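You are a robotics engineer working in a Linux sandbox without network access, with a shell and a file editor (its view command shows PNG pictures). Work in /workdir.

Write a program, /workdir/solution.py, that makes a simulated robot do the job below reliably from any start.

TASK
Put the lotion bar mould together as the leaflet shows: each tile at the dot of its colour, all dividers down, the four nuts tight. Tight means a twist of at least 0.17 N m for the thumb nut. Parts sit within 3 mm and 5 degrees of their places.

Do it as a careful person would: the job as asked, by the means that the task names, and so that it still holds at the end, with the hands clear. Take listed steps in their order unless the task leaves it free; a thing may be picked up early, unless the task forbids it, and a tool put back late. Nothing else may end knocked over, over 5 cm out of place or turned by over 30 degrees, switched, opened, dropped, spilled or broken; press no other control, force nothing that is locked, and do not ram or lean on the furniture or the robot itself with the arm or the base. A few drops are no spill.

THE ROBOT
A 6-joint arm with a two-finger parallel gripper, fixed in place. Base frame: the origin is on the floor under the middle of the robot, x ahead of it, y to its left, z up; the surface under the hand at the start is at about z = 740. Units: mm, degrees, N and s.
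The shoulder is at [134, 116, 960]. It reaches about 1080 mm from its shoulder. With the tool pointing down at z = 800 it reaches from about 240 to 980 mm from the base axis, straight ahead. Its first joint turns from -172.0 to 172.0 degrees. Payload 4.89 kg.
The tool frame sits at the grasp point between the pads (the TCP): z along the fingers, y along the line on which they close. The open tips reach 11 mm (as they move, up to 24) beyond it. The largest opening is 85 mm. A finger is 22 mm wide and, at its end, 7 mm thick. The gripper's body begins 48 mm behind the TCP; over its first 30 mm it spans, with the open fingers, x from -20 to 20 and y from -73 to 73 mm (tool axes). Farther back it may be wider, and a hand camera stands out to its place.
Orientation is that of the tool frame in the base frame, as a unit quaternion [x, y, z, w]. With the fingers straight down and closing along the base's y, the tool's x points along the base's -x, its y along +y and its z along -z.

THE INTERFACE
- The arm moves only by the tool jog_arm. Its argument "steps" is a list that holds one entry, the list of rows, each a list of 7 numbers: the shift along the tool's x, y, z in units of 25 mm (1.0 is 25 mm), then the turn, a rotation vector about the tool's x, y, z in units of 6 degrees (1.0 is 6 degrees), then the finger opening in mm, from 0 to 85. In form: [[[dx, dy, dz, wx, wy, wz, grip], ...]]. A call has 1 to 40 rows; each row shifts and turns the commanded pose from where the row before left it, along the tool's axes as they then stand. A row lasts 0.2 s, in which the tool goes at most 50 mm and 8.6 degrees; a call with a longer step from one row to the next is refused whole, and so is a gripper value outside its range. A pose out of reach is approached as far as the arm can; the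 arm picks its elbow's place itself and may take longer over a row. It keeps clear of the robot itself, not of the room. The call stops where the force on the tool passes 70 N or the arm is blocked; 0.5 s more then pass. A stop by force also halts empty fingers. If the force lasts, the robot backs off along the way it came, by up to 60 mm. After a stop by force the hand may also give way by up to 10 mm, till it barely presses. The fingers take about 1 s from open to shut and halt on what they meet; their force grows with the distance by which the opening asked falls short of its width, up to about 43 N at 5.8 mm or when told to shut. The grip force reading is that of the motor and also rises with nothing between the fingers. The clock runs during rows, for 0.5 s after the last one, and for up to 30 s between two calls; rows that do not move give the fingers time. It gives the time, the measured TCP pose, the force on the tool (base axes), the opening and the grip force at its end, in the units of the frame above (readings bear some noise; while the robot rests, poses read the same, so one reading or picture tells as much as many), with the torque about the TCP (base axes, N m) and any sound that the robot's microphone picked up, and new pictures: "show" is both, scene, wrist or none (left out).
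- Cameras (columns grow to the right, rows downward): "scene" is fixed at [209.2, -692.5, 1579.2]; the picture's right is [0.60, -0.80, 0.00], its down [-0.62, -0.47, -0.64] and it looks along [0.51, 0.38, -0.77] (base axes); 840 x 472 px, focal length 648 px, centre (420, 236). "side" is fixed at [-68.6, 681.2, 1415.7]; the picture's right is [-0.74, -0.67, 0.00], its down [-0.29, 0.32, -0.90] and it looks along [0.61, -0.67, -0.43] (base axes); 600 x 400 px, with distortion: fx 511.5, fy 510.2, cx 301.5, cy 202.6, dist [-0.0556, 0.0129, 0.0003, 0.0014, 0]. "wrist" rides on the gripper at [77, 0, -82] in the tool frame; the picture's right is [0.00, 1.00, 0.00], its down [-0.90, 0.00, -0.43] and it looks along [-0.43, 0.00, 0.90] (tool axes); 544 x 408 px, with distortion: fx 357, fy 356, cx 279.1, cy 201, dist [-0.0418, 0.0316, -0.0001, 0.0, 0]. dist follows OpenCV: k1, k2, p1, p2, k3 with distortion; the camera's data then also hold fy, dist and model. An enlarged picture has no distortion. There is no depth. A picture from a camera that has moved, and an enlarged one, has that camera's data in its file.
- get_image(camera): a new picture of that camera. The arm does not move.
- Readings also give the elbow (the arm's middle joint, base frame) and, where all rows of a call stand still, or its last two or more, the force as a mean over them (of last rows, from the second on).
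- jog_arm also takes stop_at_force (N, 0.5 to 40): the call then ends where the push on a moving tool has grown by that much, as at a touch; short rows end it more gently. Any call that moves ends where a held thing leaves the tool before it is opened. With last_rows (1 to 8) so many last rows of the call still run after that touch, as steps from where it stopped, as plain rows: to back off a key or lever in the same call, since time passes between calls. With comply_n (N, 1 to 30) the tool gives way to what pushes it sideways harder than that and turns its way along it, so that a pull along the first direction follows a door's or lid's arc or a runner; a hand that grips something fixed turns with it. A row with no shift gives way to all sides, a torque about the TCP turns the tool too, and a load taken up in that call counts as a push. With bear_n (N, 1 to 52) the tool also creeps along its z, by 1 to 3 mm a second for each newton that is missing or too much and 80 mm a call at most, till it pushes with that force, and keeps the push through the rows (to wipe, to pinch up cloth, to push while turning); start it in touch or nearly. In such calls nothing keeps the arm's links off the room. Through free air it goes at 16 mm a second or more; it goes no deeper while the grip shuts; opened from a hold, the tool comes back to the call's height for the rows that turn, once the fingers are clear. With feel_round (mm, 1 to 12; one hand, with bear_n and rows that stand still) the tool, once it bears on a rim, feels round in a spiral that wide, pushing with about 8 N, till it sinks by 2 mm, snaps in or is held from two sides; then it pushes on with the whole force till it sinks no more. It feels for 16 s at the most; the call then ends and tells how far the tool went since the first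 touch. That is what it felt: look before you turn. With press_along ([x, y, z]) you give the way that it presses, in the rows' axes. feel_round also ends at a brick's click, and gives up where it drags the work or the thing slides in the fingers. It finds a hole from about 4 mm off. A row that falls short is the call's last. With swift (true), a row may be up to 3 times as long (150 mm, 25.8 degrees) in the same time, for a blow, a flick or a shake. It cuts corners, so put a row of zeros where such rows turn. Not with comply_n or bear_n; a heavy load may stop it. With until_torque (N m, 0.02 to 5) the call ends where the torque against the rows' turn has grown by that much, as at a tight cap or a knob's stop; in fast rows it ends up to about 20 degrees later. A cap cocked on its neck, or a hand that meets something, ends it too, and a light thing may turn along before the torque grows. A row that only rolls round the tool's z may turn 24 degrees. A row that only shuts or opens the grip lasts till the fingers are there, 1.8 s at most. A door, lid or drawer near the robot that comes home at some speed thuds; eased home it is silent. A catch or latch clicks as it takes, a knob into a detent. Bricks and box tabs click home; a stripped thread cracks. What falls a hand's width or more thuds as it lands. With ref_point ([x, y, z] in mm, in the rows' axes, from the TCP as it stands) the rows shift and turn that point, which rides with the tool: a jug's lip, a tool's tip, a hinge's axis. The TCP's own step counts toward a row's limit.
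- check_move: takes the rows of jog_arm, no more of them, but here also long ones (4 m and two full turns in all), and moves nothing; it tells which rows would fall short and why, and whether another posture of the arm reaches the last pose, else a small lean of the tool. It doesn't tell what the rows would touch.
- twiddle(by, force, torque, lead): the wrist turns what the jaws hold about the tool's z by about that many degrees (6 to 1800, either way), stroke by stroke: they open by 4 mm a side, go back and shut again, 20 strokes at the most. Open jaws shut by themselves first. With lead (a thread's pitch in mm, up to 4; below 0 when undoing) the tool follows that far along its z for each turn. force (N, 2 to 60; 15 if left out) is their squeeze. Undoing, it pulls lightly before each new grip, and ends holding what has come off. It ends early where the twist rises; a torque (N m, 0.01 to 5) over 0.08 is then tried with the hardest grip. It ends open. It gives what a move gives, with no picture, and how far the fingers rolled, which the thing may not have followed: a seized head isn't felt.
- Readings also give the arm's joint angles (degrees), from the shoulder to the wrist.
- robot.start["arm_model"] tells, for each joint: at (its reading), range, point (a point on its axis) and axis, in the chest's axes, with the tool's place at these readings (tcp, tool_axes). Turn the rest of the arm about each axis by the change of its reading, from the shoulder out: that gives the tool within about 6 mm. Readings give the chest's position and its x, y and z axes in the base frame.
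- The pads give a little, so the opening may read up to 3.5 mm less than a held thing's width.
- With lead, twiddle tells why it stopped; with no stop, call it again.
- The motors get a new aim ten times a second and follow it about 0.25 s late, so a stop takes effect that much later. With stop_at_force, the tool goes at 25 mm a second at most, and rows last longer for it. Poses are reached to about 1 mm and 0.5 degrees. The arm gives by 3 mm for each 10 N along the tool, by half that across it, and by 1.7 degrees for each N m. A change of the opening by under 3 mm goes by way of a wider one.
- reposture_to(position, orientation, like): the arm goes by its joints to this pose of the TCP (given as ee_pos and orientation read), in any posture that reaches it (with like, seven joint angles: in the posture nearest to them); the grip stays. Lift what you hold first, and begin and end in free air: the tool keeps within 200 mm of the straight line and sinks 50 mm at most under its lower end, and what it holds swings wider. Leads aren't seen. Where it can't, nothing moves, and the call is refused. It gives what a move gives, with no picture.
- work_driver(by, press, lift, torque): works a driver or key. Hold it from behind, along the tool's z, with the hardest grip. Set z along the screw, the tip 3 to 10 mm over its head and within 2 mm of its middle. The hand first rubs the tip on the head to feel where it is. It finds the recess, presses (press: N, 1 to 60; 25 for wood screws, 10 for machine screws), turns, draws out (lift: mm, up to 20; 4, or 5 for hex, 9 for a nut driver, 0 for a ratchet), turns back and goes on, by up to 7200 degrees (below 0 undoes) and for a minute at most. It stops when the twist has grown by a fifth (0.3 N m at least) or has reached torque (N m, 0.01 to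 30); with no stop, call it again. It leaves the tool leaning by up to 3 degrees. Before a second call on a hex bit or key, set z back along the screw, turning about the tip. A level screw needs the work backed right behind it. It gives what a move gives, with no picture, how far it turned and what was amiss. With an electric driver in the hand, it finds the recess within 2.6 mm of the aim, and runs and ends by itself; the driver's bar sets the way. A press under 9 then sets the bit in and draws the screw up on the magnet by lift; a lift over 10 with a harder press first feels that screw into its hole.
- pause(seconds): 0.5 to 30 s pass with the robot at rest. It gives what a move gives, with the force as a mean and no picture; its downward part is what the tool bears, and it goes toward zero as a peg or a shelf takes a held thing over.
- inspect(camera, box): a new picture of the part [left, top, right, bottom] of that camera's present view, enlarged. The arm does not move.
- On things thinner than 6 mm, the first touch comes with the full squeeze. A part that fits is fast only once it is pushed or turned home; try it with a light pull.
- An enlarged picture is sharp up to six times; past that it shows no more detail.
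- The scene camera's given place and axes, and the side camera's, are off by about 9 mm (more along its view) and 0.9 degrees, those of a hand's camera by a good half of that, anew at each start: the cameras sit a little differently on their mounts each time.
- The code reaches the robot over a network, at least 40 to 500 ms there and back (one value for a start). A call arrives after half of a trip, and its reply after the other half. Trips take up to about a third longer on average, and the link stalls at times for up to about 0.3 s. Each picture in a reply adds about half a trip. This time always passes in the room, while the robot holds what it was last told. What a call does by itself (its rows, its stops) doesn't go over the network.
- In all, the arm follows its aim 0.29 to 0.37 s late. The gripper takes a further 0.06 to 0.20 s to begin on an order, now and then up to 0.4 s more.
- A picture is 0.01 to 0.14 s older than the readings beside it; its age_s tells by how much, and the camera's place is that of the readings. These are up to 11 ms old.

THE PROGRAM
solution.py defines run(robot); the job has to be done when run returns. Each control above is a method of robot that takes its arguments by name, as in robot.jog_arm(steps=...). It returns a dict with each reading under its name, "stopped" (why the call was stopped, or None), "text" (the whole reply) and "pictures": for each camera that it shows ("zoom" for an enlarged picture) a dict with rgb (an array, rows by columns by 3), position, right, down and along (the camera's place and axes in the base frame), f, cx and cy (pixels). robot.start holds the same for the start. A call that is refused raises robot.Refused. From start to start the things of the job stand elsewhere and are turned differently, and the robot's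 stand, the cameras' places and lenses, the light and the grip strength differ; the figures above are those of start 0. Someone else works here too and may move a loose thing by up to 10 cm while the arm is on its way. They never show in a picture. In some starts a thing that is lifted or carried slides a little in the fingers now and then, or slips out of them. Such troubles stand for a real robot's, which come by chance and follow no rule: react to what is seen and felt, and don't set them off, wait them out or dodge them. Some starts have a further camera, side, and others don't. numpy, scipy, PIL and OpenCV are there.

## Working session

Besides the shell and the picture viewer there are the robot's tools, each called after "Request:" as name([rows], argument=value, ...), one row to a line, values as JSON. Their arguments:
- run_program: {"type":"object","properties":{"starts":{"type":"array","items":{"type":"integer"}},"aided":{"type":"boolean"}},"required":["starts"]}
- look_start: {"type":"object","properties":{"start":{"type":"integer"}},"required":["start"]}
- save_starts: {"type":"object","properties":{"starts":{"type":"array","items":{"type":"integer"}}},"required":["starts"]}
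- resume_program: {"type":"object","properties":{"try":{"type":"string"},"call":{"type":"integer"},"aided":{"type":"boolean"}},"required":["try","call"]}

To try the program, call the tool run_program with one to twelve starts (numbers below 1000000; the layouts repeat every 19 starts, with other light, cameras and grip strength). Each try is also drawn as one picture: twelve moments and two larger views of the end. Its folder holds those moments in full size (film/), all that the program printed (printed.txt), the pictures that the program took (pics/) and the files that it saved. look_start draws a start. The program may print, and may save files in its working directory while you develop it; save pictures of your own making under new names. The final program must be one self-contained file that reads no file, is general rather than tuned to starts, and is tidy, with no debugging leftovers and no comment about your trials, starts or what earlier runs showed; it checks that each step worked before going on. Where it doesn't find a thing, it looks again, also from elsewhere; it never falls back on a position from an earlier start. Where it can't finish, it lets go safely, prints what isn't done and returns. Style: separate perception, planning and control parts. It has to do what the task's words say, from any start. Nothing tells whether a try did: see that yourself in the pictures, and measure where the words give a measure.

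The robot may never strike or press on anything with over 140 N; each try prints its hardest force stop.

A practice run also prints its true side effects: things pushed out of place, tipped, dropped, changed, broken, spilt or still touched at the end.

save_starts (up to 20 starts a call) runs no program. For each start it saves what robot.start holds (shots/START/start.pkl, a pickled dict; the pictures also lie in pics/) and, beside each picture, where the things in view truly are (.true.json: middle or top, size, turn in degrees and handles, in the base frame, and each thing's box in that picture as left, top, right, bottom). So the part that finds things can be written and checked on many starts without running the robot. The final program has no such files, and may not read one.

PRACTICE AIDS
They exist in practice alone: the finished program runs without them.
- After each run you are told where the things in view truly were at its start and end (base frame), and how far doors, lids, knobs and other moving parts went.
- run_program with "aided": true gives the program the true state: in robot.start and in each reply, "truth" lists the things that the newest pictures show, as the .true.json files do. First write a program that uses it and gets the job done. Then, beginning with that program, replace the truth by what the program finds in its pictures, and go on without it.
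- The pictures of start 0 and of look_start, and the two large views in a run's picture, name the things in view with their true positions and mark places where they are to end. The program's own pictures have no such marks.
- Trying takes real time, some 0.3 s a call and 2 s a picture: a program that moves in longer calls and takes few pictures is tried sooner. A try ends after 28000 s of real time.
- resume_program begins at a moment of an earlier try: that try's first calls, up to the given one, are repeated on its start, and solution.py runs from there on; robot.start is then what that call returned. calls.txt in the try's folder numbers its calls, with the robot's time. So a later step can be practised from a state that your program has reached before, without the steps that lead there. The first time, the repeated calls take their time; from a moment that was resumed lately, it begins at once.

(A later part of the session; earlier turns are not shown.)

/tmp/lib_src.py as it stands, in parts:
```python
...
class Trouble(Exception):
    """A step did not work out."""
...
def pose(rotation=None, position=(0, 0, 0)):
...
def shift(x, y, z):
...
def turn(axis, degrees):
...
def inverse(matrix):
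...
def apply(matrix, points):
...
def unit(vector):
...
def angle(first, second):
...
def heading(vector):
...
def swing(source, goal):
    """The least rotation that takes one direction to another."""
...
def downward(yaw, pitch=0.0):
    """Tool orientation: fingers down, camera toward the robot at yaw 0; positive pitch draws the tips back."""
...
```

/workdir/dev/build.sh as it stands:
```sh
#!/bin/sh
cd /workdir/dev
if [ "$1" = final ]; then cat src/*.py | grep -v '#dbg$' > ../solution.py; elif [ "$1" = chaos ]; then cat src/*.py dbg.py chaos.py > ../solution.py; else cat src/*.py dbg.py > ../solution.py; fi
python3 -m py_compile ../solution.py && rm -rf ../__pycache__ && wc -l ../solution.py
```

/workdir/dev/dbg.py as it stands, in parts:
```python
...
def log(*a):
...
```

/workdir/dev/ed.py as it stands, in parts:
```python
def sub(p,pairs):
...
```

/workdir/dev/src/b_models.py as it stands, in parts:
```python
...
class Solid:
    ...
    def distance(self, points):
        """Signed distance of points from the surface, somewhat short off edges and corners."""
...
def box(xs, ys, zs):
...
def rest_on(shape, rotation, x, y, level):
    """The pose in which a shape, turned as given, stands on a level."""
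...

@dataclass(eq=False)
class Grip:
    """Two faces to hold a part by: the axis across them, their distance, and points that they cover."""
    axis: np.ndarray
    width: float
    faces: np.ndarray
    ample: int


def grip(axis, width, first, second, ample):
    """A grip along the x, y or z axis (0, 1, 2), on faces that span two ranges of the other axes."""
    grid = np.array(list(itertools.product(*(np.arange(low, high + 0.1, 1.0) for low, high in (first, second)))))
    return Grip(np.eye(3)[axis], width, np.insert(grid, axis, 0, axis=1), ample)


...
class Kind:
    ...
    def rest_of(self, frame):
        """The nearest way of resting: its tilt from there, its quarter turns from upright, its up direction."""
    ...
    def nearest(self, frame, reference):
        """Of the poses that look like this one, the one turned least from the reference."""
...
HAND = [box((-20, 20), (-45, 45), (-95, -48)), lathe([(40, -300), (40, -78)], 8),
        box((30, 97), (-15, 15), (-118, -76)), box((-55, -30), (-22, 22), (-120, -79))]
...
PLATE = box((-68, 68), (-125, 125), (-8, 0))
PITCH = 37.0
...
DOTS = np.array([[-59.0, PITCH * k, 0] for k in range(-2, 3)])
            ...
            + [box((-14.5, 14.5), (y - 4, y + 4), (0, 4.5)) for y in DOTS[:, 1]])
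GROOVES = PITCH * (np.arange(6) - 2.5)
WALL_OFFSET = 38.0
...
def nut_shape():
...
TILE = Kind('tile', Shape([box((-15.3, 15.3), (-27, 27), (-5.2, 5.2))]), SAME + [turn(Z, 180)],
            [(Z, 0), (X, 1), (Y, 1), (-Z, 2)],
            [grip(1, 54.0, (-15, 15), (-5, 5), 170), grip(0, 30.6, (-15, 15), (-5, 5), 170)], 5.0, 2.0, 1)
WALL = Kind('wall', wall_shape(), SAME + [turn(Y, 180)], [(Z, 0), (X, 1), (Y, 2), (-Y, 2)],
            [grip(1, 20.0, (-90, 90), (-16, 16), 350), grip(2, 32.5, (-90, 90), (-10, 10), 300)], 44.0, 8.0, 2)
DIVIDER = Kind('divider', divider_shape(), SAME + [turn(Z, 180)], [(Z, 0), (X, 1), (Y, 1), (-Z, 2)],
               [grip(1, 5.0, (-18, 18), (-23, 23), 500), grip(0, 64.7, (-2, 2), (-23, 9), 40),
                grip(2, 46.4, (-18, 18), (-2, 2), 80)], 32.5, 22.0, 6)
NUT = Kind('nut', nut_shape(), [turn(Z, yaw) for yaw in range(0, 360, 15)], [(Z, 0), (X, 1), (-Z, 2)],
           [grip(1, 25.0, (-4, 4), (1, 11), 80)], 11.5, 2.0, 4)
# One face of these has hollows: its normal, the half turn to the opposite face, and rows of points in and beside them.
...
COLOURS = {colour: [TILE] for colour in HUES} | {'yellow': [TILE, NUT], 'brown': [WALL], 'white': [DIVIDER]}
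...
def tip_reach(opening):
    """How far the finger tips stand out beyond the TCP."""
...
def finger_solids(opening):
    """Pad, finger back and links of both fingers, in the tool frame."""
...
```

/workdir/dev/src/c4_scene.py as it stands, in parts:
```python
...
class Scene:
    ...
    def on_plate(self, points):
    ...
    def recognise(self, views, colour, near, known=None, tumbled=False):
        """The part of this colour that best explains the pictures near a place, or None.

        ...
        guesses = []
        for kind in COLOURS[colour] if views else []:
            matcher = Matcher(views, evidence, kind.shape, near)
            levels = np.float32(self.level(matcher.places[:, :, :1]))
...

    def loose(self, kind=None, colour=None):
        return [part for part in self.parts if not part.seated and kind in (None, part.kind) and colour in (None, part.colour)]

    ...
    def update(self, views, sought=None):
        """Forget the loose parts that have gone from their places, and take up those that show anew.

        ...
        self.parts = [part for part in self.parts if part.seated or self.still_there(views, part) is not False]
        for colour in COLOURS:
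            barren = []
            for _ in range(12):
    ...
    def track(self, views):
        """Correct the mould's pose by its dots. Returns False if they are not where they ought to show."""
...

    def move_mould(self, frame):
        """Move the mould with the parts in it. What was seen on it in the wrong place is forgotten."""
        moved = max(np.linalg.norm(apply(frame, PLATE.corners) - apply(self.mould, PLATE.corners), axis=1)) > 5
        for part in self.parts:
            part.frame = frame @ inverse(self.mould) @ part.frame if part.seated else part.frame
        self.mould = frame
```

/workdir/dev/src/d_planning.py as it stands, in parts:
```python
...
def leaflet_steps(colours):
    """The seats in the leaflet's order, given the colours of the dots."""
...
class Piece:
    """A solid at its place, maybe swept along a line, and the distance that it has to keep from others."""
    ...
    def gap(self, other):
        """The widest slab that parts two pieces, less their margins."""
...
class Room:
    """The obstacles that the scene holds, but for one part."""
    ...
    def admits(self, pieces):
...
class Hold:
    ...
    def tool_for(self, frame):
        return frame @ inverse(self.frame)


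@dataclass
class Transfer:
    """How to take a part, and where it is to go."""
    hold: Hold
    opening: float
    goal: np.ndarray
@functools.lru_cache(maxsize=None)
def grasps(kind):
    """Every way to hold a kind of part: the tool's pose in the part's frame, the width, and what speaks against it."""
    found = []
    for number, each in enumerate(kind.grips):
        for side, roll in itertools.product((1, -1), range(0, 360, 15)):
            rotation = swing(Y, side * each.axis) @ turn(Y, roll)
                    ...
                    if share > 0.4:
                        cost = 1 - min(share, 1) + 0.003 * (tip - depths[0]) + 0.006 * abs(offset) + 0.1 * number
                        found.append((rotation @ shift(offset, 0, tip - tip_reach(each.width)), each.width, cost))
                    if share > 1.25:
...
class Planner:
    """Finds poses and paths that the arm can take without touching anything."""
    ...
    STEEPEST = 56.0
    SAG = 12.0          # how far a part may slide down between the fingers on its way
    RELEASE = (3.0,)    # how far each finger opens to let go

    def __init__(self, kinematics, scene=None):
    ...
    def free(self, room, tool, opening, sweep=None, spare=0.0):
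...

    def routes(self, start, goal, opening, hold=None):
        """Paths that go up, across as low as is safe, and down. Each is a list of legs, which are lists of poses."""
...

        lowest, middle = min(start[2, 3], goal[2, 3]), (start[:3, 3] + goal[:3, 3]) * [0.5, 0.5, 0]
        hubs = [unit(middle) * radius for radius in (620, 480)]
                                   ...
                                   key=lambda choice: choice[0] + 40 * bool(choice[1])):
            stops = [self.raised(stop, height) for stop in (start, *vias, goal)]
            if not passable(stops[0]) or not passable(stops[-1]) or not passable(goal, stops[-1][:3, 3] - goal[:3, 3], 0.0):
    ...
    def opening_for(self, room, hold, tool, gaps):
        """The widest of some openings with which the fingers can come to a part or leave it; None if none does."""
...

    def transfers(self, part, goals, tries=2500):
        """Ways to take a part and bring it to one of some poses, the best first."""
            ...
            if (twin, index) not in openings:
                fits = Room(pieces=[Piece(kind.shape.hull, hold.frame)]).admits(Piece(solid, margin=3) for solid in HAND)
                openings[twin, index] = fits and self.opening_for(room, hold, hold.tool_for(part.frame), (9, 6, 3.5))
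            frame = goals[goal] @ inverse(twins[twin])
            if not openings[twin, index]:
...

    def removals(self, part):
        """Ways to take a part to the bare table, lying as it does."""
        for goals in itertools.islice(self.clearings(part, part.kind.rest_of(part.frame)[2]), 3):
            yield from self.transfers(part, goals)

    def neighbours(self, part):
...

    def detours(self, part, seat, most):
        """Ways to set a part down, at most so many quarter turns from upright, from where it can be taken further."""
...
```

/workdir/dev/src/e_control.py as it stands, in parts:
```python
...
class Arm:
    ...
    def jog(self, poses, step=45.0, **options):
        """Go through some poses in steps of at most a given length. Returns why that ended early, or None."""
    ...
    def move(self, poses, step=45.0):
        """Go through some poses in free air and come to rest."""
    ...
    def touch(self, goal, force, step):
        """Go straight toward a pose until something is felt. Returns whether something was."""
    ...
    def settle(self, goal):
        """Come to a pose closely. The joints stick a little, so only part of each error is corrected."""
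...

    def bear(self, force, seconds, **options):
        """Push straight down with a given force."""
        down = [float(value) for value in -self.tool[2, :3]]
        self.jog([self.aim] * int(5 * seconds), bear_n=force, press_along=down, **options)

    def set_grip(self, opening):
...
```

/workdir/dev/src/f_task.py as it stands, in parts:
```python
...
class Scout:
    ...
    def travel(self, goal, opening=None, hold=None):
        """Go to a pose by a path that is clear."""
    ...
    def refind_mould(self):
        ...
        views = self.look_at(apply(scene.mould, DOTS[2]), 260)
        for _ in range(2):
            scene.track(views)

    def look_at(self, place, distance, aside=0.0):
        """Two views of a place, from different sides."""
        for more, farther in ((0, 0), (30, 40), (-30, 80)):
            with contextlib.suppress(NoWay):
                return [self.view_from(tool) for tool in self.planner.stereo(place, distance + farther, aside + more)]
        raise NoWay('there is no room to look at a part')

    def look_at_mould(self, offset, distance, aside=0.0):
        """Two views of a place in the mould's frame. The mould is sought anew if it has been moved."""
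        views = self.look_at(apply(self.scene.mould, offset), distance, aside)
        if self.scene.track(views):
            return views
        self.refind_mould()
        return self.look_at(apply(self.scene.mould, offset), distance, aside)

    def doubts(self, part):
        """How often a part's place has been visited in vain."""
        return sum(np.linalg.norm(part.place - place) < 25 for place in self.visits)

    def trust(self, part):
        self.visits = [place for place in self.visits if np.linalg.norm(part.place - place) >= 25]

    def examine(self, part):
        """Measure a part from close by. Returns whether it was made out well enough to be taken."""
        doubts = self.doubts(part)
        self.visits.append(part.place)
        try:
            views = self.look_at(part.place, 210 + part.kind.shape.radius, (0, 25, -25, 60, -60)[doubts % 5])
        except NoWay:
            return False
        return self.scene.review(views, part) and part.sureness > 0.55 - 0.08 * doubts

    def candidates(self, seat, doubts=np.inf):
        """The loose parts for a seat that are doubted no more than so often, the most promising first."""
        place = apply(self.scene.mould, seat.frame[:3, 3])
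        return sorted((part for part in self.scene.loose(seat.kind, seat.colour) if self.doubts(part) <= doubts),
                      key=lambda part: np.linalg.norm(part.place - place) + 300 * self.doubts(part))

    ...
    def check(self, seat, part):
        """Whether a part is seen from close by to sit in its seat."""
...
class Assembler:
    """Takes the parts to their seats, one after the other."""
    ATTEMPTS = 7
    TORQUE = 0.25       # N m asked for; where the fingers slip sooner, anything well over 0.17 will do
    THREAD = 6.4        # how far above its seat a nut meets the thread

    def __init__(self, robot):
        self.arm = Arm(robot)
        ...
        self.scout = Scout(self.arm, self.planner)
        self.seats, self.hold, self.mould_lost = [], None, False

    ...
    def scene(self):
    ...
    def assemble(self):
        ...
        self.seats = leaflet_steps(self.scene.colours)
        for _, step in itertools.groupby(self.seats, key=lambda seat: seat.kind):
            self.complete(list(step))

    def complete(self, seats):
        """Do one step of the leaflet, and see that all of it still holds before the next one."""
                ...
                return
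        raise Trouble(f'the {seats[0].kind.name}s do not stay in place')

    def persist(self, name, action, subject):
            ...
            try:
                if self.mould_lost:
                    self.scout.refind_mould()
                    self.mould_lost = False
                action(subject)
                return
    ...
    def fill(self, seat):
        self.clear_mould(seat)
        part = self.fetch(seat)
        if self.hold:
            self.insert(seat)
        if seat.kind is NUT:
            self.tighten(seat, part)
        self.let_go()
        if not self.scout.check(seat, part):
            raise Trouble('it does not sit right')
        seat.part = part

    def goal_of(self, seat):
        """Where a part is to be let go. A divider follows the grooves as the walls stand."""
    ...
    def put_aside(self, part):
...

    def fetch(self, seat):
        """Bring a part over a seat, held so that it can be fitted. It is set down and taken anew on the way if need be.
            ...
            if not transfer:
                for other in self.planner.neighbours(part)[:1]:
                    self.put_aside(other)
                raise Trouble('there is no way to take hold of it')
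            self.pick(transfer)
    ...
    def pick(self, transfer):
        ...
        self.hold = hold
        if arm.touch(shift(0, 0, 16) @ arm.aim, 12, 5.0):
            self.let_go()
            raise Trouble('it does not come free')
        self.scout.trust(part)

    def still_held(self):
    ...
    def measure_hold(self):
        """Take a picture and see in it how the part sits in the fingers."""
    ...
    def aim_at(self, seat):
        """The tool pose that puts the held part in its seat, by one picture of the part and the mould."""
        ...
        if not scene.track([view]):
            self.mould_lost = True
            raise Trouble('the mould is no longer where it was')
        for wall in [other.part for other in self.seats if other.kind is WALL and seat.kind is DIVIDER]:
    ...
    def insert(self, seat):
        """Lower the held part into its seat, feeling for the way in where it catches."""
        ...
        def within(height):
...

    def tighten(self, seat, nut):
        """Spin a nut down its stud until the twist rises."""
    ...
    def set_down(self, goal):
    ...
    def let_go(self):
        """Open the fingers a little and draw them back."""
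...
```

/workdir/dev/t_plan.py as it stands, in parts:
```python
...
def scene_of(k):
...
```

```bash
cd /workdir/dev; cat > /tmp/e.py <<'E'
from ed import sub
sub('c4_scene.py',[(("""    def move_mould(self, frame):""",None),'''    def move_mould(self, frame):
        """Move the mould with the parts in it. If it was far off, what was seen on it meanwhile is forgotten."""
        far = np.abs(apply(frame, PLATE.corners) - apply(self.mould, PLATE.corners)).max() > 5
        for part in self.parts:
            part.frame = frame @ inverse(self.mould) @ part.frame if part.seated else part.frame
        self.mould = frame
        self.parts = [part for part in self.parts if part.seated or not (far and self.on_plate(part.place))]
'''),
("""        for kind in COLOURS[colour] if views else []:
""","""        for kind in self.wanted(colour) if views else []:
"""),
("""    def loose(self""",'''    def wanted(self, colour):
        """The kinds of part of a colour that are not all in the mould yet."""
        seated = [part.kind for part in self.parts if part.seated and part.colour == colour]
        return [kind for kind in COLOURS[colour] if seated.count(kind) < kind.count]

    def loose(self'''),
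("""        for colour in COLOURS:
            barren""","""        for colour in filter(self.wanted, COLOURS):
            barren"""),
])
sub('b_models.py',[
("""           [grip(1, 25.0, (-4, 4), (1, 11), 80)], 11.5, 2.0, 4)""",
"""           [grip(1, 25.0, (-4, 4), (1, 11), 80), grip(1, 15.0, (-3, 3), (-12, -2), 60, 0.3),
            grip(2, 25.4, (-7, 7), (-7, 7), 100, 0.5), *map(slanted_grip, (22.5, 45, 67.5))], 11.5, 2.0, 4)"""),
("""    ample: int


def grip(axis, width, first, second, ample):""","""    ample: int          # how many of these points the pads should cover
    drawback: float


def grip(axis, width, first, second, ample, drawback=0.0):"""),
("""np.insert(grid, axis, 0, axis=1), ample)
""",'''np.insert(grid, axis, 0, axis=1), ample, drawback)


def slanted_grip(degrees):
    """A last resort for a nut that lies askew in a tight spot: the pads turn it square as they shut."""
    rotation, straight = turn(X, degrees), grip(1, 0, (-11, 11), (-5, 5), 60)
    axis = apply(rotation, straight.axis)
    extent = nut_shape().corners @ axis
    return Grip(axis, np.ptp(extent), apply(rotation, straight.faces), straight.ample, 2.0)
'''),
("grip(0, 30.6, (-15, 15), (-5, 5), 170)","grip(0, 30.6, (-15, 15), (-5, 5), 170, 0.1)"),
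("grip(2, 32.5, (-90, 90), (-10, 10), 300)","grip(2, 32.5, (-90, 90), (-10, 10), 300, 0.1)"),
("grip(0, 64.7, (-2, 2), (-23, 9), 40)","grip(0, 64.7, (-2, 2), (-23, 9), 40, 0.1)"),
("grip(2, 46.4, (-18, 18), (-2, 2), 80)","grip(2, 46.4, (-18, 18), (-2, 2), 80, 0.2)"),
("""GROOVES = PITCH""","""CAVITY = box((-28, 28), (-120, 120), (0, 1000))
GROOVES = PITCH"""),
])
sub('d_planning.py',[
("""    for number, each in enumerate(kind.grips):
""","""    for each in kind.grips:
        extent = kind.shape.corners @ each.axis
        middle = shift(*each.axis * (extent.min() + extent.max()) / 2)
"""),
("0.1 * number","each.drawback"),
("found.append((rotation @ shift(","found.append((middle @ rotation @ shift("),
(("        lowest, middle = min(","            stops = ["),'''        heights = min(start[2, 3], goal[2, 3]) + np.cumsum(np.arange(0, 90, 8))
        for height, (_, vias) in sorted(itertools.product(heights, self.vias(start, goal, hold)),
                                        key=lambda choice: choice[0] + choice[1][0]):
'''),
("""    def routes(self""",'''    def vias(self, start, goal, hold):
        """Lists of poses to go by, each with the gain in height that it is worth.

        A nut is carried round the mould rather than over it, since it would be hard to get out again.
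        """
        hubs = [unit((start[:3, 3] + goal[:3, 3]) * [1, 1, 0]) * radius for radius in (620, 480)]
        choices = [(0, [])] + [(40, [pose(start[:3, :3], hub), pose(goal[:3, :3], hub)]) for hub in hubs]
        choices += [(40, [shift(*hub) @ downward(heading(hub))]) for hub in hubs]
        line = apply(inverse(self.scene.mould), np.linspace(start[:3, 3], goal[:3, 3], 40)) if hold else None
        if hold and hold.part.kind is NUT and CAVITY.distance(line[0]) > 0 > CAVITY.distance(line).min():
            corners = [apply(self.scene.mould, (-120, np.clip(2 * y, -190, 190), 0)) for y in line[[0, -1], 1]]
            choices.append((-150, [pose(goal[:3, :3], corner) for corner in corners]))
        return choices

    def routes(self'''),
("(9, 6, 3.5))","(9, 6, 3.5, 2))"),
("""    def detours(self""",'''    def drags(self, part):
        """Ways to slide a hemmed-in part to a roomier place with a finger tip on its top: tool poses and shifts."""
        hull, room, lifted = part.kind.shape.hull, Room(self.scene, part), shift(0, 0, 2) @ part.frame
        corners = apply(part.frame, hull.corners)
        top = corners[corners[:, 2] > corners[:, 2].max() - 1.5].mean(0)
        around = [piece for piece in room.pieces if piece.bounds[1, 2] > corners[:, 2].min() + 3
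                  and piece.gap(Piece(hull, lifted)) < 60]

        def crowding(step):
            return sum(np.exp(-Piece(hull, shift(*step) @ lifted).gap(piece) / 10) for piece in around)

        square, before = heading(self.scene.mould[:3, 0]), crowding(np.zeros(3))
        steps = [apply(turn(Z, square + yaw), length * X) for yaw in range(0, 360, 30) for length in (3, 6, 9, 12, 16, 25, 40)]
        tools = np.array([shift(*top + tip_reach(0) * Z) @ downward(square + yaw) @ shift(x, y, 0)
                          for x, y in sorted(itertools.product((0, -4, 4), repeat=2), key=np.linalg.norm)
                          for yaw in range(0, 360, 30)])
        for step in itertools.takewhile(lambda step: crowding(step) < before - 0.01, sorted(steps, key=crowding)):
            if room.admits([Piece(hull, lifted, -1.5, step)]):
                yield from ((tool, step) for tool in tools if self.free(room, tool, 0, step)
                            and all(self.free(room, end, 0, self.LIFT * Z) for end in (tool, shift(*step) @ tool)))

    def detours(self'''),
])
sub('e_control.py',[
("""    def bear(self, force, seconds, **options):
        \"\"\"Push straight down with a given force.\"\"\"
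        down = [float(value) for value in -self.tool[2, :3]]
        self.jog([self.aim] * int(5 * seconds), bear_n=force, press_along=down, **options)
""","""    def bear(self, force, step=(0, 0, 0), **options):
        \"\"\"Push straight down with a given force, for two seconds or while making a step.\"\"\"
        down = [float(value) for value in -self.tool[2, :3]]
        self.jog([shift(*np.multiply(step, share)) @ self.aim for share in np.linspace(0.1, 1, 10)], 2.0,
                 bear_n=force, press_along=down, **options)
""")])
sub('f_task.py',[
("""        for _ in range(2):
            scene.track(views)
""","""        for _ in range(2):
            scene.track(views)
        scene.update(views)
"""),
("    ATTEMPTS = 7\n","    ATTEMPTS = 10\n"),
("""    THREAD = 6.4        # how far above its seat a nut meets the thread
""","""    THREAD = 6.4        # how far above its seat a nut meets the thread
    PROBES = [(0, 0, 0), (0, 0, 0), (1, 0, 0), (-1, 0, 0), (0, 1, 0), (0, -1, 0), (0, 0, 0.5), (0, 0, -0.5)]
"""),
("self.seats, self.hold, self.mould_lost = [], None, False","self.seats, self.hold = [], None\n        self.jostled = False    # whether the mould may have been moved since it was last seen"),
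("""        for _, step in itertools.groupby(self.seats, key=lambda seat: seat.kind):
            self.complete(list(step))
""","""        for kinds in ([TILE], [WALL], [DIVIDER], [DIVIDER, NUT]):
            self.complete([seat for seat in self.seats if seat.kind in kinds])
"""),
("the {seats[0].kind.name}s do not","the {seats[-1].kind.name}s do not"),
("""                if self.mould_lost:
                    self.scout.refind_mould()
                    self.mould_lost = False
""","""                if self.jostled:
                    self.scout.look_at_mould(DOTS[2], 280)
                    self.jostled = False
"""),
("""        part = self.fetch(seat)
        if self.hold:
""","""        part = self.fetch(seat)
        self.jostled = True
        if self.hold:
"""),
("""        if not self.scout.check(seat, part):
            raise Trouble('it does not sit right')
""","""        seated, self.jostled = self.scout.check(seat, part), False
        if not seated:
            raise Trouble('it does not sit right')
"""),
("""                for other in self.planner.neighbours(part)[:1]:
                    self.put_aside(other)
                raise""","""                self.make_room(part)
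                raise"""),
("""    def fetch(self""",'''    def make_room(self, part):
        """Slide a hemmed-in part to a roomier place, or else take a loose neighbour away."""
        arm, neighbours = self.arm, self.planner.neighbours(part)
        drag = next(self.planner.drags(part), None)
        log('  drag', drag and (drag[0][:3, 3].round(1), drag[1].round(1)), len(neighbours)) #dbg
        if neighbours and (not drag or self.scout.doubts(part) % 2 == 0):
            self.put_aside(neighbours[0])
        elif drag:
            tool, step = drag
            self.scout.travel(shift(0, 0, 30) @ tool, 1.0)
            arm.settle(shift(0, 0, 25) @ tool)
            if not arm.touch(shift(0, 0, -20) @ arm.aim, 5, 4.0) and arm.touch(shift(0, 0, -10) @ arm.aim, 3, 1.0):
                arm.bear(4, step)
                part.frame = shift(*step) @ part.frame

    def fetch(self'''),
("""        if arm.touch(shift(0, 0, 16) @ arm.aim, 12, 5.0):
            self.let_go()
            raise Trouble('it does not come free')
        self.scout.trust(part)
""",'''        self.lift(part.kind.entry + 5 if self.scene.on_plate(part.place) else 16, 5 + 2 * self.scout.doubts(part))
        self.scout.trust(part)

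    def lift(self, height, force):
        """Raise the held part. One that is stuck is let go, so that it takes nothing along."""
        start = self.arm.aim
        if self.arm.touch(shift(0, 0, height) @ start, force, 4.0):
            self.arm.touch(start, 4, 2.0)
            self.let_go()
            self.jostled = True
            raise Trouble('it does not come free')
'''),
("""            self.mould_lost = True
""",""),
(("        for _ in range(2):\n            tool = self.aim_at","    def tighten"),'''        for _ in range(2):
            tool = self.aim_at(seat)
            above = shift(0, 0, kind.entry + 3) @ tool
            if not arm.touch(above, 6, 3.0):
                arm.settle(above)
            for remedy in ({'feel_round': 3}, {'comply_n': 2}, None) if kind is not WALL or self.thread(above) else ():
                arm.touch(shift(0, 0, tool[2, 3] - arm.aim[2, 3] - 5) @ arm.aim, 6, 2.0)
                if within(min(kind.leeway, 8) if remedy else kind.leeway):
                    return
                if remedy:
                    arm.bear(8, **remedy)
                    if within(2):
                        return
            self.draw_out(seat)
        raise Trouble('it does not go in')

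    def thread(self, above):
        """Get a wall onto both studs. A push on only one would tilt and jam it, so it is tried here and there, lightly."""
        arm, middle = self.arm, shift(*(above @ self.hold.frame)[:3, 3])
        for x, y, yaw in self.PROBES:
            if x or y or yaw or arm.aim[2, 3] < above[2, 3] - 1:
                arm.move([shift(0, 0, above[2, 3] - arm.aim[2, 3]) @ arm.aim], 5.0)
                arm.settle(shift(x, y, 0) @ middle @ turn(Z, yaw) @ inverse(middle) @ above)
            if not arm.touch(shift(0, 0, -9) @ arm.aim, 3, 1.0):
                return True
            log('  probe', x, y, yaw, (arm.tool - above)[:3, 3].round(2)) #dbg
        return False

    def draw_out(self, seat):
        """Take the held part back up from its seat. If it has tilted in the fingers, it is first set straight."""
        self.measure_hold()
        frame, goal = self.hold.part.frame, self.goal_of(seat)
        straight = seat.kind.nearest(goal, frame)
        tilt = angle(frame[:3, 2], straight[:3, 2])
        if seat.kind is WALL and tilt > 1:
            rise = seat.kind.shape.radius * np.radians(tilt)
            self.arm.touch(self.hold.tool_for(pose(straight[:3, :3], frame[:3, 3] + rise * Z)), 10, 1.0)
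        self.lift(self.hold.tool_for(straight)[2, 3] + seat.kind.entry + 18 - self.arm.aim[2, 3], 7)

'''),
])
E
PYTHONPATH=. python3 /tmp/e.py; ./build.sh; sed -n '/def routes/,/def viewpoints/p' src/d_planning.py; cat t_drop.py t_plan.py
```

```text
2091 ../solution.py
    def routes(self, start, goal, opening, hold=None):
        """Paths that go up, across as low as is safe, and down. Each is a list of legs, which are lists of poses."""
        room = Room(self.scene, hold and hold.part, berth=0.0)

        def passable(tool, sweep=None, spare=8.0):
            load = [Piece(hold.part.kind.shape.hull, shift(0, 0, -sag) @ tool @ hold.frame, spare + 1, sweep)
                    for sag in ((0, self.SAG) if hold else ())]
            return self.kinematics.strain(tool, slice(5)) <= 1.1 and room.admits(self.body(tool, opening, sweep, spare) + load)

        heights = min(start[2, 3], goal[2, 3]) + np.cumsum(np.arange(0, 90, 8))
        for height, (_, vias) in sorted(itertools.product(heights, self.vias(start, goal, hold)),
                                        key=lambda choice: choice[0] + choice[1][0]):
            stops = [self.raised(stop, height) for stop in (start, *vias, goal)]
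            if not passable(stops[0]) or not passable(stops[-1]) or not passable(goal, stops[-1][:3, 3] - goal[:3, 3], 0.0):
                continue
            legs = [self.kinematics.interpolate(*pair) for pair in itertools.pairwise(stops)]
            if all(passable(tool, (before - tool)[:3, 3]) for before, tool in itertools.pairwise(sum(legs, stops[:1]))):
                yield [stops[:1], *legs, [goal]]

    def viewpoints(self, place, distance, yaw=0.0):
from t_plan import *
import collections
rng=np.random.default_rng(int(sys.argv[2]) if len(sys.argv)>2 else 0)
K={k.name:k for k in (TILE,WALL,DIVIDER,NUT)}[sys.argv[1]]
tally=collections.Counter()
for trial in range(int(sys.argv[3]) if len(sys.argv)>3 else 24):
    k=int(rng.integers(19)); s=scene_of(k); P=Planner(kin,s)
    for p in s.parts:
        if p.kind is DIVIDER: p.frame=rest_on(p.kind.shape,turn(Z,heading(np.cross(p.frame[:3,1],Z))),*p.place[:2],749); s.racks.append(p.frame.copy())
    seats=leaflet_steps(s.colours); n=rng.choice([i for i,x in enumerate(seats) if x.kind is K])
    for seat in seats[:n]:
        p=s.loose(seat.kind,seat.colour)[0]; p.frame=s.mould@seat.frame; p.seated=True
    seat=seats[n]; p=s.loose(K,seat.colour)[0]; G=s.mould@seat.frame@shift(0,0,6.4*(K is NUT)); room=Room(s,p)
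    up,turns=K.rests[1+trial%(len(K.rests)-1)]
    if K is DIVIDER: up,turns=K.rests[2]
    for _ in range(200):
        xy=(p.place+(G[:3,3]-p.place)*rng.uniform(0,1))[:2]+rng.normal(0,15,2); R=turn(Z,rng.uniform(0,360))@swing(up,Z)
        F=rest_on(K.shape,R,*xy,0); lv=s.level(apply(F,K.shape.corners)); F=shift(0,0,lv.max())@F
        if room.admits([Piece(K.shape.hull,shift(0,0,0.1)@F)]) and np.ptp(lv)<1.5: break
    p.frame=F; t0=time.time(); out=[]; res='LONG'
    for _ in range(4):
        tr=next(P.transfers(p,[G]),None); direct=tr is not None
        tr=tr or next(P.detours(p,G,K.rest_of(p.frame)[1]),None)
        if not tr: res='NOPLAN'; out.append([(o.kind.name) for o in P.neighbours(p)]); break
        A=tr.hold.tool_for(p.frame); B=tr.hold.tool_for(tr.goal)
        r=next(P.routes(shift(0,0,16)@A,shift(0,0,K.entry+18 if direct else 32)@B,tr.hold.width,tr.hold),None)
        low=min(apply(A,x.corners)[:,2].min() for x in finger_solids(round(tr.hold.width)))-K.shape.bottom(p.frame)
        out.append(f'w{tr.hold.width} o{tr.opening} lean {angle(A[:3,2],-Z):.0f}>{angle(B[:3,2],-Z):.0f} low {low:.1f} route {bool(r)}')
        p.frame=tr.goal
        if direct: res='ok'; break
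    tally[res]+=1
    print(k,seat.name,up,(F[:3,3]-s.mould[:3,3]).round(),res,out,'%.0fs'%(time.time()-t0),flush=True)
print(tally)
from lib import *
import lib,time
lib.log=lambda *a:None
cal=pickle.load(open('cal.pkl','rb'))
st=pickle.load(open('/workdir/shots/0/start.pkl','rb')); kin=Kinematics(st)
def scene_of(k):
    f=f'/tmp/scene{k}.pkl'
    D=SURVEYS[k]; mount,m,w,cols=cal[D]
    vs=[View(pic(D+f'v{i}'),mount,w) for i in range(6)]
    s=Scene(Table(vs,m),m,cols)
    if os.path.exists(f): s.parts=[Part({K.name:K for K in (TILE,WALL,DIVIDER,NUT)}[n],c,F) for n,c,F in pickle.load(open(f,'rb'))]
    else: s.update(vs); pickle.dump([(p.kind.name,p.colour,p.frame) for p in s.parts],open(f,'wb'))
    return s
if __name__=='__main__':
    T=lambda p,q:pose(Rotation.from_quat(q).as_matrix(),p)
    print(kin.solve(np.array([T(st['ee_pos'],st['orientation']),T([721.2,-138.6,825.3],[0.166,0.986,0.005,0.001]),T([722.3,-138.4,826.8],[0.996,0.088,-0.002,0.0])])))
    for K in (TILE,WALL,DIVIDER,NUT):
        t=time.time(); print(K.name,len(grasps(K)[0]),time.time()-t)
```

```bash
cd /workdir/dev; export OMP_NUM_THREADS=1; cat > /tmp/e.py <<'E'
from ed import sub
sub('b_models.py',[
(", *map(slanted_grip, (22.5, 45, 67.5))], 11.5, 2.0, 4)\n","], 11.5, 2.0, 4)\nSQUEEZES = {NUT: [slanted_grip(NUT.shape, degrees) for degrees in (22.5, 45, 67.5)]}\n"),
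(("def slanted_grip","@dataclass"),'''def slanted_grip(shape, degrees):
    """A last resort for a small part that lies askew in a tight spot: the pads turn it square as they shut."""
    rotation, straight = turn(X, degrees), grip(1, 0, (-11, 11), (-5, 5), 60)
    axis = apply(rotation, straight.axis)
    return Grip(axis, np.ptp(shape.corners @ axis), apply(rotation, straight.faces), straight.ample, 0.0)


'''),
])
sub('d_planning.py',[
(("def grasps(kind):","        middle ="),'''def grasps(shape, *grips):
    """Every way to use some grips: the tool's pose in the part's frame, the width, and what speaks against it."""
    found = []
    for each in grips:
        extent = shape.corners @ each.axis
'''),
("def transfers(self, part, goals, tries=2500):","def transfers(self, part, goals, grips=None, tries=2500):"),
("grasps(kind)","grasps(kind.shape, *grips or kind.grips)"),
(("                fits = Room(","            frame = goals"),'''                openings[twin, index] = hold.fits() and self.opening_for(room, hold, hold.tool_for(part.frame), self.GAPS)
'''),
("""        return frame @ inverse(self.frame)
""",'''        return frame @ inverse(self.frame)

    def fits(self):
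        """Whether the part is clear of the hand, but for where the pads hold it."""
        pads = [Piece(solid, margin=-0.8) for solid in finger_solids(round(self.width))[::3]]
        part = Room(pieces=[Piece(solid, self.frame) for solid in self.part.kind.shape.solids])
        return part.admits(pads + [Piece(solid, margin=3) for solid in HAND])
'''),
("    RELEASE = (3.0,)    # how far each finger opens to let go\n","    GAPS = (9, 6, 3.5, 2)   # how far each finger stands off a part as it comes to it\n    RELEASE = (3.0,)        # how far each finger opens to let go\n"),
("    SAG = 12.0          #","    SAG = 12.0              #"),
("def removals(self, part):","def removals(self, part, grips=None):"),
("            yield from self.transfers(part, goals)\n","            yield from self.transfers(part, goals, grips)\n"),
])
sub('f_task.py',[
(("    def make_room","            tool, step = drag"),'''    def make_room(self, part):
        """Turn a hemmed-in part square, slide it to a roomier place, or take a loose neighbour away."""
        arm, planner, neighbours = self.arm, self.planner, self.planner.neighbours(part)
        squeeze = next(planner.removals(part, SQUEEZES[part.kind]), None) if part.kind in SQUEEZES else None
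        drag = next(planner.drags(part), None)
        log('  room', bool(squeeze), drag and (drag[0][:3, 3].round(1), drag[1].round(1)), len(neighbours)) #dbg
        if neighbours and (not drag or self.scout.doubts(part) % 2 == 0):
            self.put_aside(neighbours[0])
        elif squeeze:
            self.pick(squeeze)
            self.set_down(squeeze.goal)
        elif drag:
'''),
("self.lift(part.kind.entry + 5 if self.scene.on_plate(part.place) else 16, 5 + 2 * self.scout.doubts(part))","self.lift(16 + part.kind.entry * self.scene.on_plate(part.place), 4 + 2 * self.scout.doubts(part))"),
])
E
PYTHONPATH=. python3 /tmp/e.py; ./build.sh
cat > t_cell.py <<'E'
from t_plan import *
import collections
rng=np.random.default_rng(int(sys.argv[1])); K=NUT
tally=collections.Counter()
for trial in range(int(sys.argv[2])):
    k=int(rng.integers(19)); s=scene_of(k); P=Planner(kin,s)
    seats=leaflet_steps(s.colours); n=13+int(rng.integers(4))
    for seat in seats[:n]:
        p=s.loose(seat.kind,seat.colour)[0]; p.frame=s.mould@seat.frame; p.seated=True
    seat=seats[n]; p=s.loose(K,seat.colour)[0]; G=s.mould@seat.frame@shift(0,0,6.4); room=Room(s,p)
    up,turns=K.rests[[0,1,2,1][trial%4]]
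    for _ in range(2000):
        c=rng.integers(-3,4); xy=np.array([rng.uniform(-16,16),c*37+rng.uniform(-4,4)]); yaw=rng.uniform(0,360)
        F=s.mould@rest_on(K.shape,turn(Z,yaw)@swing(up,Z),*xy,10.6 if abs(c)<3 else 0.2)
        if room.admits([Piece(K.shape.hull,F)]): break
    p.frame=F; t0=time.time(); out=[]; res='LONG'
    for _ in range(6):
        tr=next(P.transfers(p,[G]),None); direct=tr is not None
        tr=tr or next(P.detours(p,G,K.rest_of(p.frame)[1]),None)
        if not tr:
            sq=next(P.removals(p,SQUEEZES[K]),None)
            if sq:
                A=sq.hold.tool_for(p.frame); ax=p.frame[:3,2]
                best=max([A[:3,1],-A[:3,1],np.cross(A[:3,1],Z),-np.cross(A[:3,1],Z)],key=lambda v:v@ax)
                p.frame=pose((turn(Z,heading(best)-heading(ax))@p.frame)[:3,:3],p.place) if turns==1 else p.frame
                out.append('squeeze lean %d'%angle(A[:3,2],-Z)); continue
            d=next(P.drags(p),None)
            if not d: res='NOPLAN'; break
            p.frame=shift(*d[1]+[*rng.normal(0,.5,2),0])@p.frame; out.append('drag %s'%d[1][:2].round()); continue
        A=tr.hold.tool_for(p.frame); B=tr.hold.tool_for(tr.goal)
        out.append(f'w{tr.hold.width} o{tr.opening} lean {angle(A[:3,2],-Z):.0f}>{angle(B[:3,2],-Z):.0f}')
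        p.frame=tr.goal
        if direct: res='ok'; break
    tally[res]+=1
    print(k,up,xy.round(),round(yaw%180),res,out,'%.0fs'%(time.time()-t0),flush=True)
print(tally)
E
(timeout 550 python3 t_cell.py 0 12 > /tmp/c0.txt 2>&1 &  timeout 550 python3 t_cell.py 1 12 > /tmp/c1.txt 2>&1; wait); cat /tmp/c0.txt /tmp/c1.txt
```

```text
2101 ../solution.py
16 [0. 0. 1.] [ 13. -73.] 83 NOPLAN ['drag [-12.   0.]'] 137s
5 [1. 0. 0.] [  -2. -115.] 45 ok ['drag [ -0. -40.]', 'w25.0 o43.0 lean 45>45'] 44s
5 [-0. -0. -1.] [  5. -35.] 140 ok ['drag [-3. -1.]', 'w15.0 o33.0 lean 0>0', 'w15.0 o33.0 lean 45>45', 'w25.0 o43.0 lean 45>45'] 98s
13 [1. 0. 0.] [  -5. -110.] 116 ok ['drag [ -0. -40.]', 'w25.0 o43.0 lean 45>45'] 99s
8 [0. 0. 1.] [-11.  78.] 112 NOPLAN ['drag [ 8. -5.]', 'drag [3. 1.]'] 183s
18 [1. 0. 0.] [   8. -111.] 119 ok ['drag [ -0. -40.]', 'w25.0 o43.0 lean 45>45'] 61s
2 [-0. -0. -1.] [ -3. 109.] 94 ok ['w15.0 o19.0 lean 45>45', 'w25.0 o43.0 lean 47>45'] 8s
2 [1. 0. 0.] [-7. 74.] 173 NOPLAN ['drag [ 9. -0.]'] 164s
```

```bash
cd /workdir/dev; ls; wc -l src/*; cat build.sh; cat t_cell.py
```

```text
ba0.py
build.sh
cal.pkl
chaos.py
core0.py
core1.py
dbg.py
ed.py
ex_common.py
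faces.pkl
inhand_cases.py
lib.py
lint.py
meas0.py
mont.py
rs.py
src
src_015
t_base.py
t_cal.py
t_cases.py
t_cell.py
t_col.py
t_det.py
t_dims.py
t_drop.py
t_dry.py
t_edgeon.py
t_ev.py
t_face.py
t_face2.py
t_face3.py
t_fit.py
t_grip.py
t_hue.py
t_left.py
t_like.py
t_plan.py
t_rect.py
t_slip.py
t_sur.py
t_table.py
t_w.py
t_w2.py
vh.py
x_head.py
x_run.py
   109 src/a_geometry.py
   224 src/b_models.py
   232 src/c1_view.py
   105 src/c2_fit.py
    83 src/c3_table.py
   318 src/c4_scene.py
   386 src/d_planning.py
   116 src/e_control.py
   498 src/f_task.py
  2071 total
#!/bin/sh
cd /workdir/dev
if [ "$1" = final ]; then cat src/*.py | grep -v '#dbg$' > ../solution.py; elif [ "$1" = chaos ]; then cat src/*.py dbg.py chaos.py > ../solution.py; else cat src/*.py dbg.py > ../solution.py; fi
python3 -m py_compile ../solution.py && rm -rf ../__pycache__ && wc -l ../solution.py
from t_plan import *
import collections
rng=np.random.default_rng(int(sys.argv[1])); K=NUT
tally=collections.Counter()
for trial in range(int(sys.argv[2])):
    k=int(rng.integers(19)); s=scene_of(k); P=Planner(kin,s)
    seats=leaflet_steps(s.colours); n=13+int(rng.integers(4))
    for seat in seats[:n]:
        p=s.loose(seat.kind,seat.colour)[0]; p.frame=s.mould@seat.frame; p.seated=True
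    seat=seats[n]; p=s.loose(K,seat.colour)[0]; G=s.mould@seat.frame@shift(0,0,6.4); room=Room(s,p)
    up,turns=K.rests[[0,1,2,1][trial%4]]
    for _ in range(2000):
        c=rng.integers(-3,4); xy=np.array([rng.uniform(-16,16),c*37+rng.uniform(-4,4)]); yaw=rng.uniform(0,360)
        F=s.mould@rest_on(K.shape,turn(Z,yaw)@swing(up,Z),*xy,10.6 if abs(c)<3 else 0.2)
        if room.admits([Piece(K.shape.hull,F)]): break
    p.frame=F; t0=time.time(); out=[]; res='LONG'
    for _ in range(6):
        tr=next(P.transfers(p,[G]),None); direct=tr is not None
        tr=tr or next(P.detours(p,G,K.rest_of(p.frame)[1]),None)
        if not tr:
            sq=next(P.removals(p,SQUEEZES[K]),None)
            if sq:
                A=sq.hold.tool_for(p.frame); ax=p.frame[:3,2]
                best=max([A[:3,1],-A[:3,1],np.cross(A[:3,1],Z),-np.cross(A[:3,1],Z)],key=lambda v:v@ax)
                p.frame=pose((turn(Z,heading(best)-heading(ax))@p.frame)[:3,:3],p.place) if turns==1 else p.frame
                out.append('squeeze lean %d'%angle(A[:3,2],-Z)); continue
            d=next(P.drags(p),None)
            if not d: res='NOPLAN'; break
            p.frame=shift(*d[1]+[*rng.normal(0,.5,2),0])@p.frame; out.append('drag %s'%d[1][:2].round()); continue
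        A=tr.hold.tool_for(p.frame); B=tr.hold.tool_for(tr.goal)
        out.append(f'w{tr.hold.width} o{tr.opening} lean {angle(A[:3,2],-Z):.0f}>{angle(B[:3,2],-Z):.0f}')
        p.frame=tr.goal
        if direct: res='ok'; break
    tally[res]+=1
    print(k,up,xy.round(),round(yaw%180),res,out,'%.0fs'%(time.time()-t0),flush=True)
print(tally)
```

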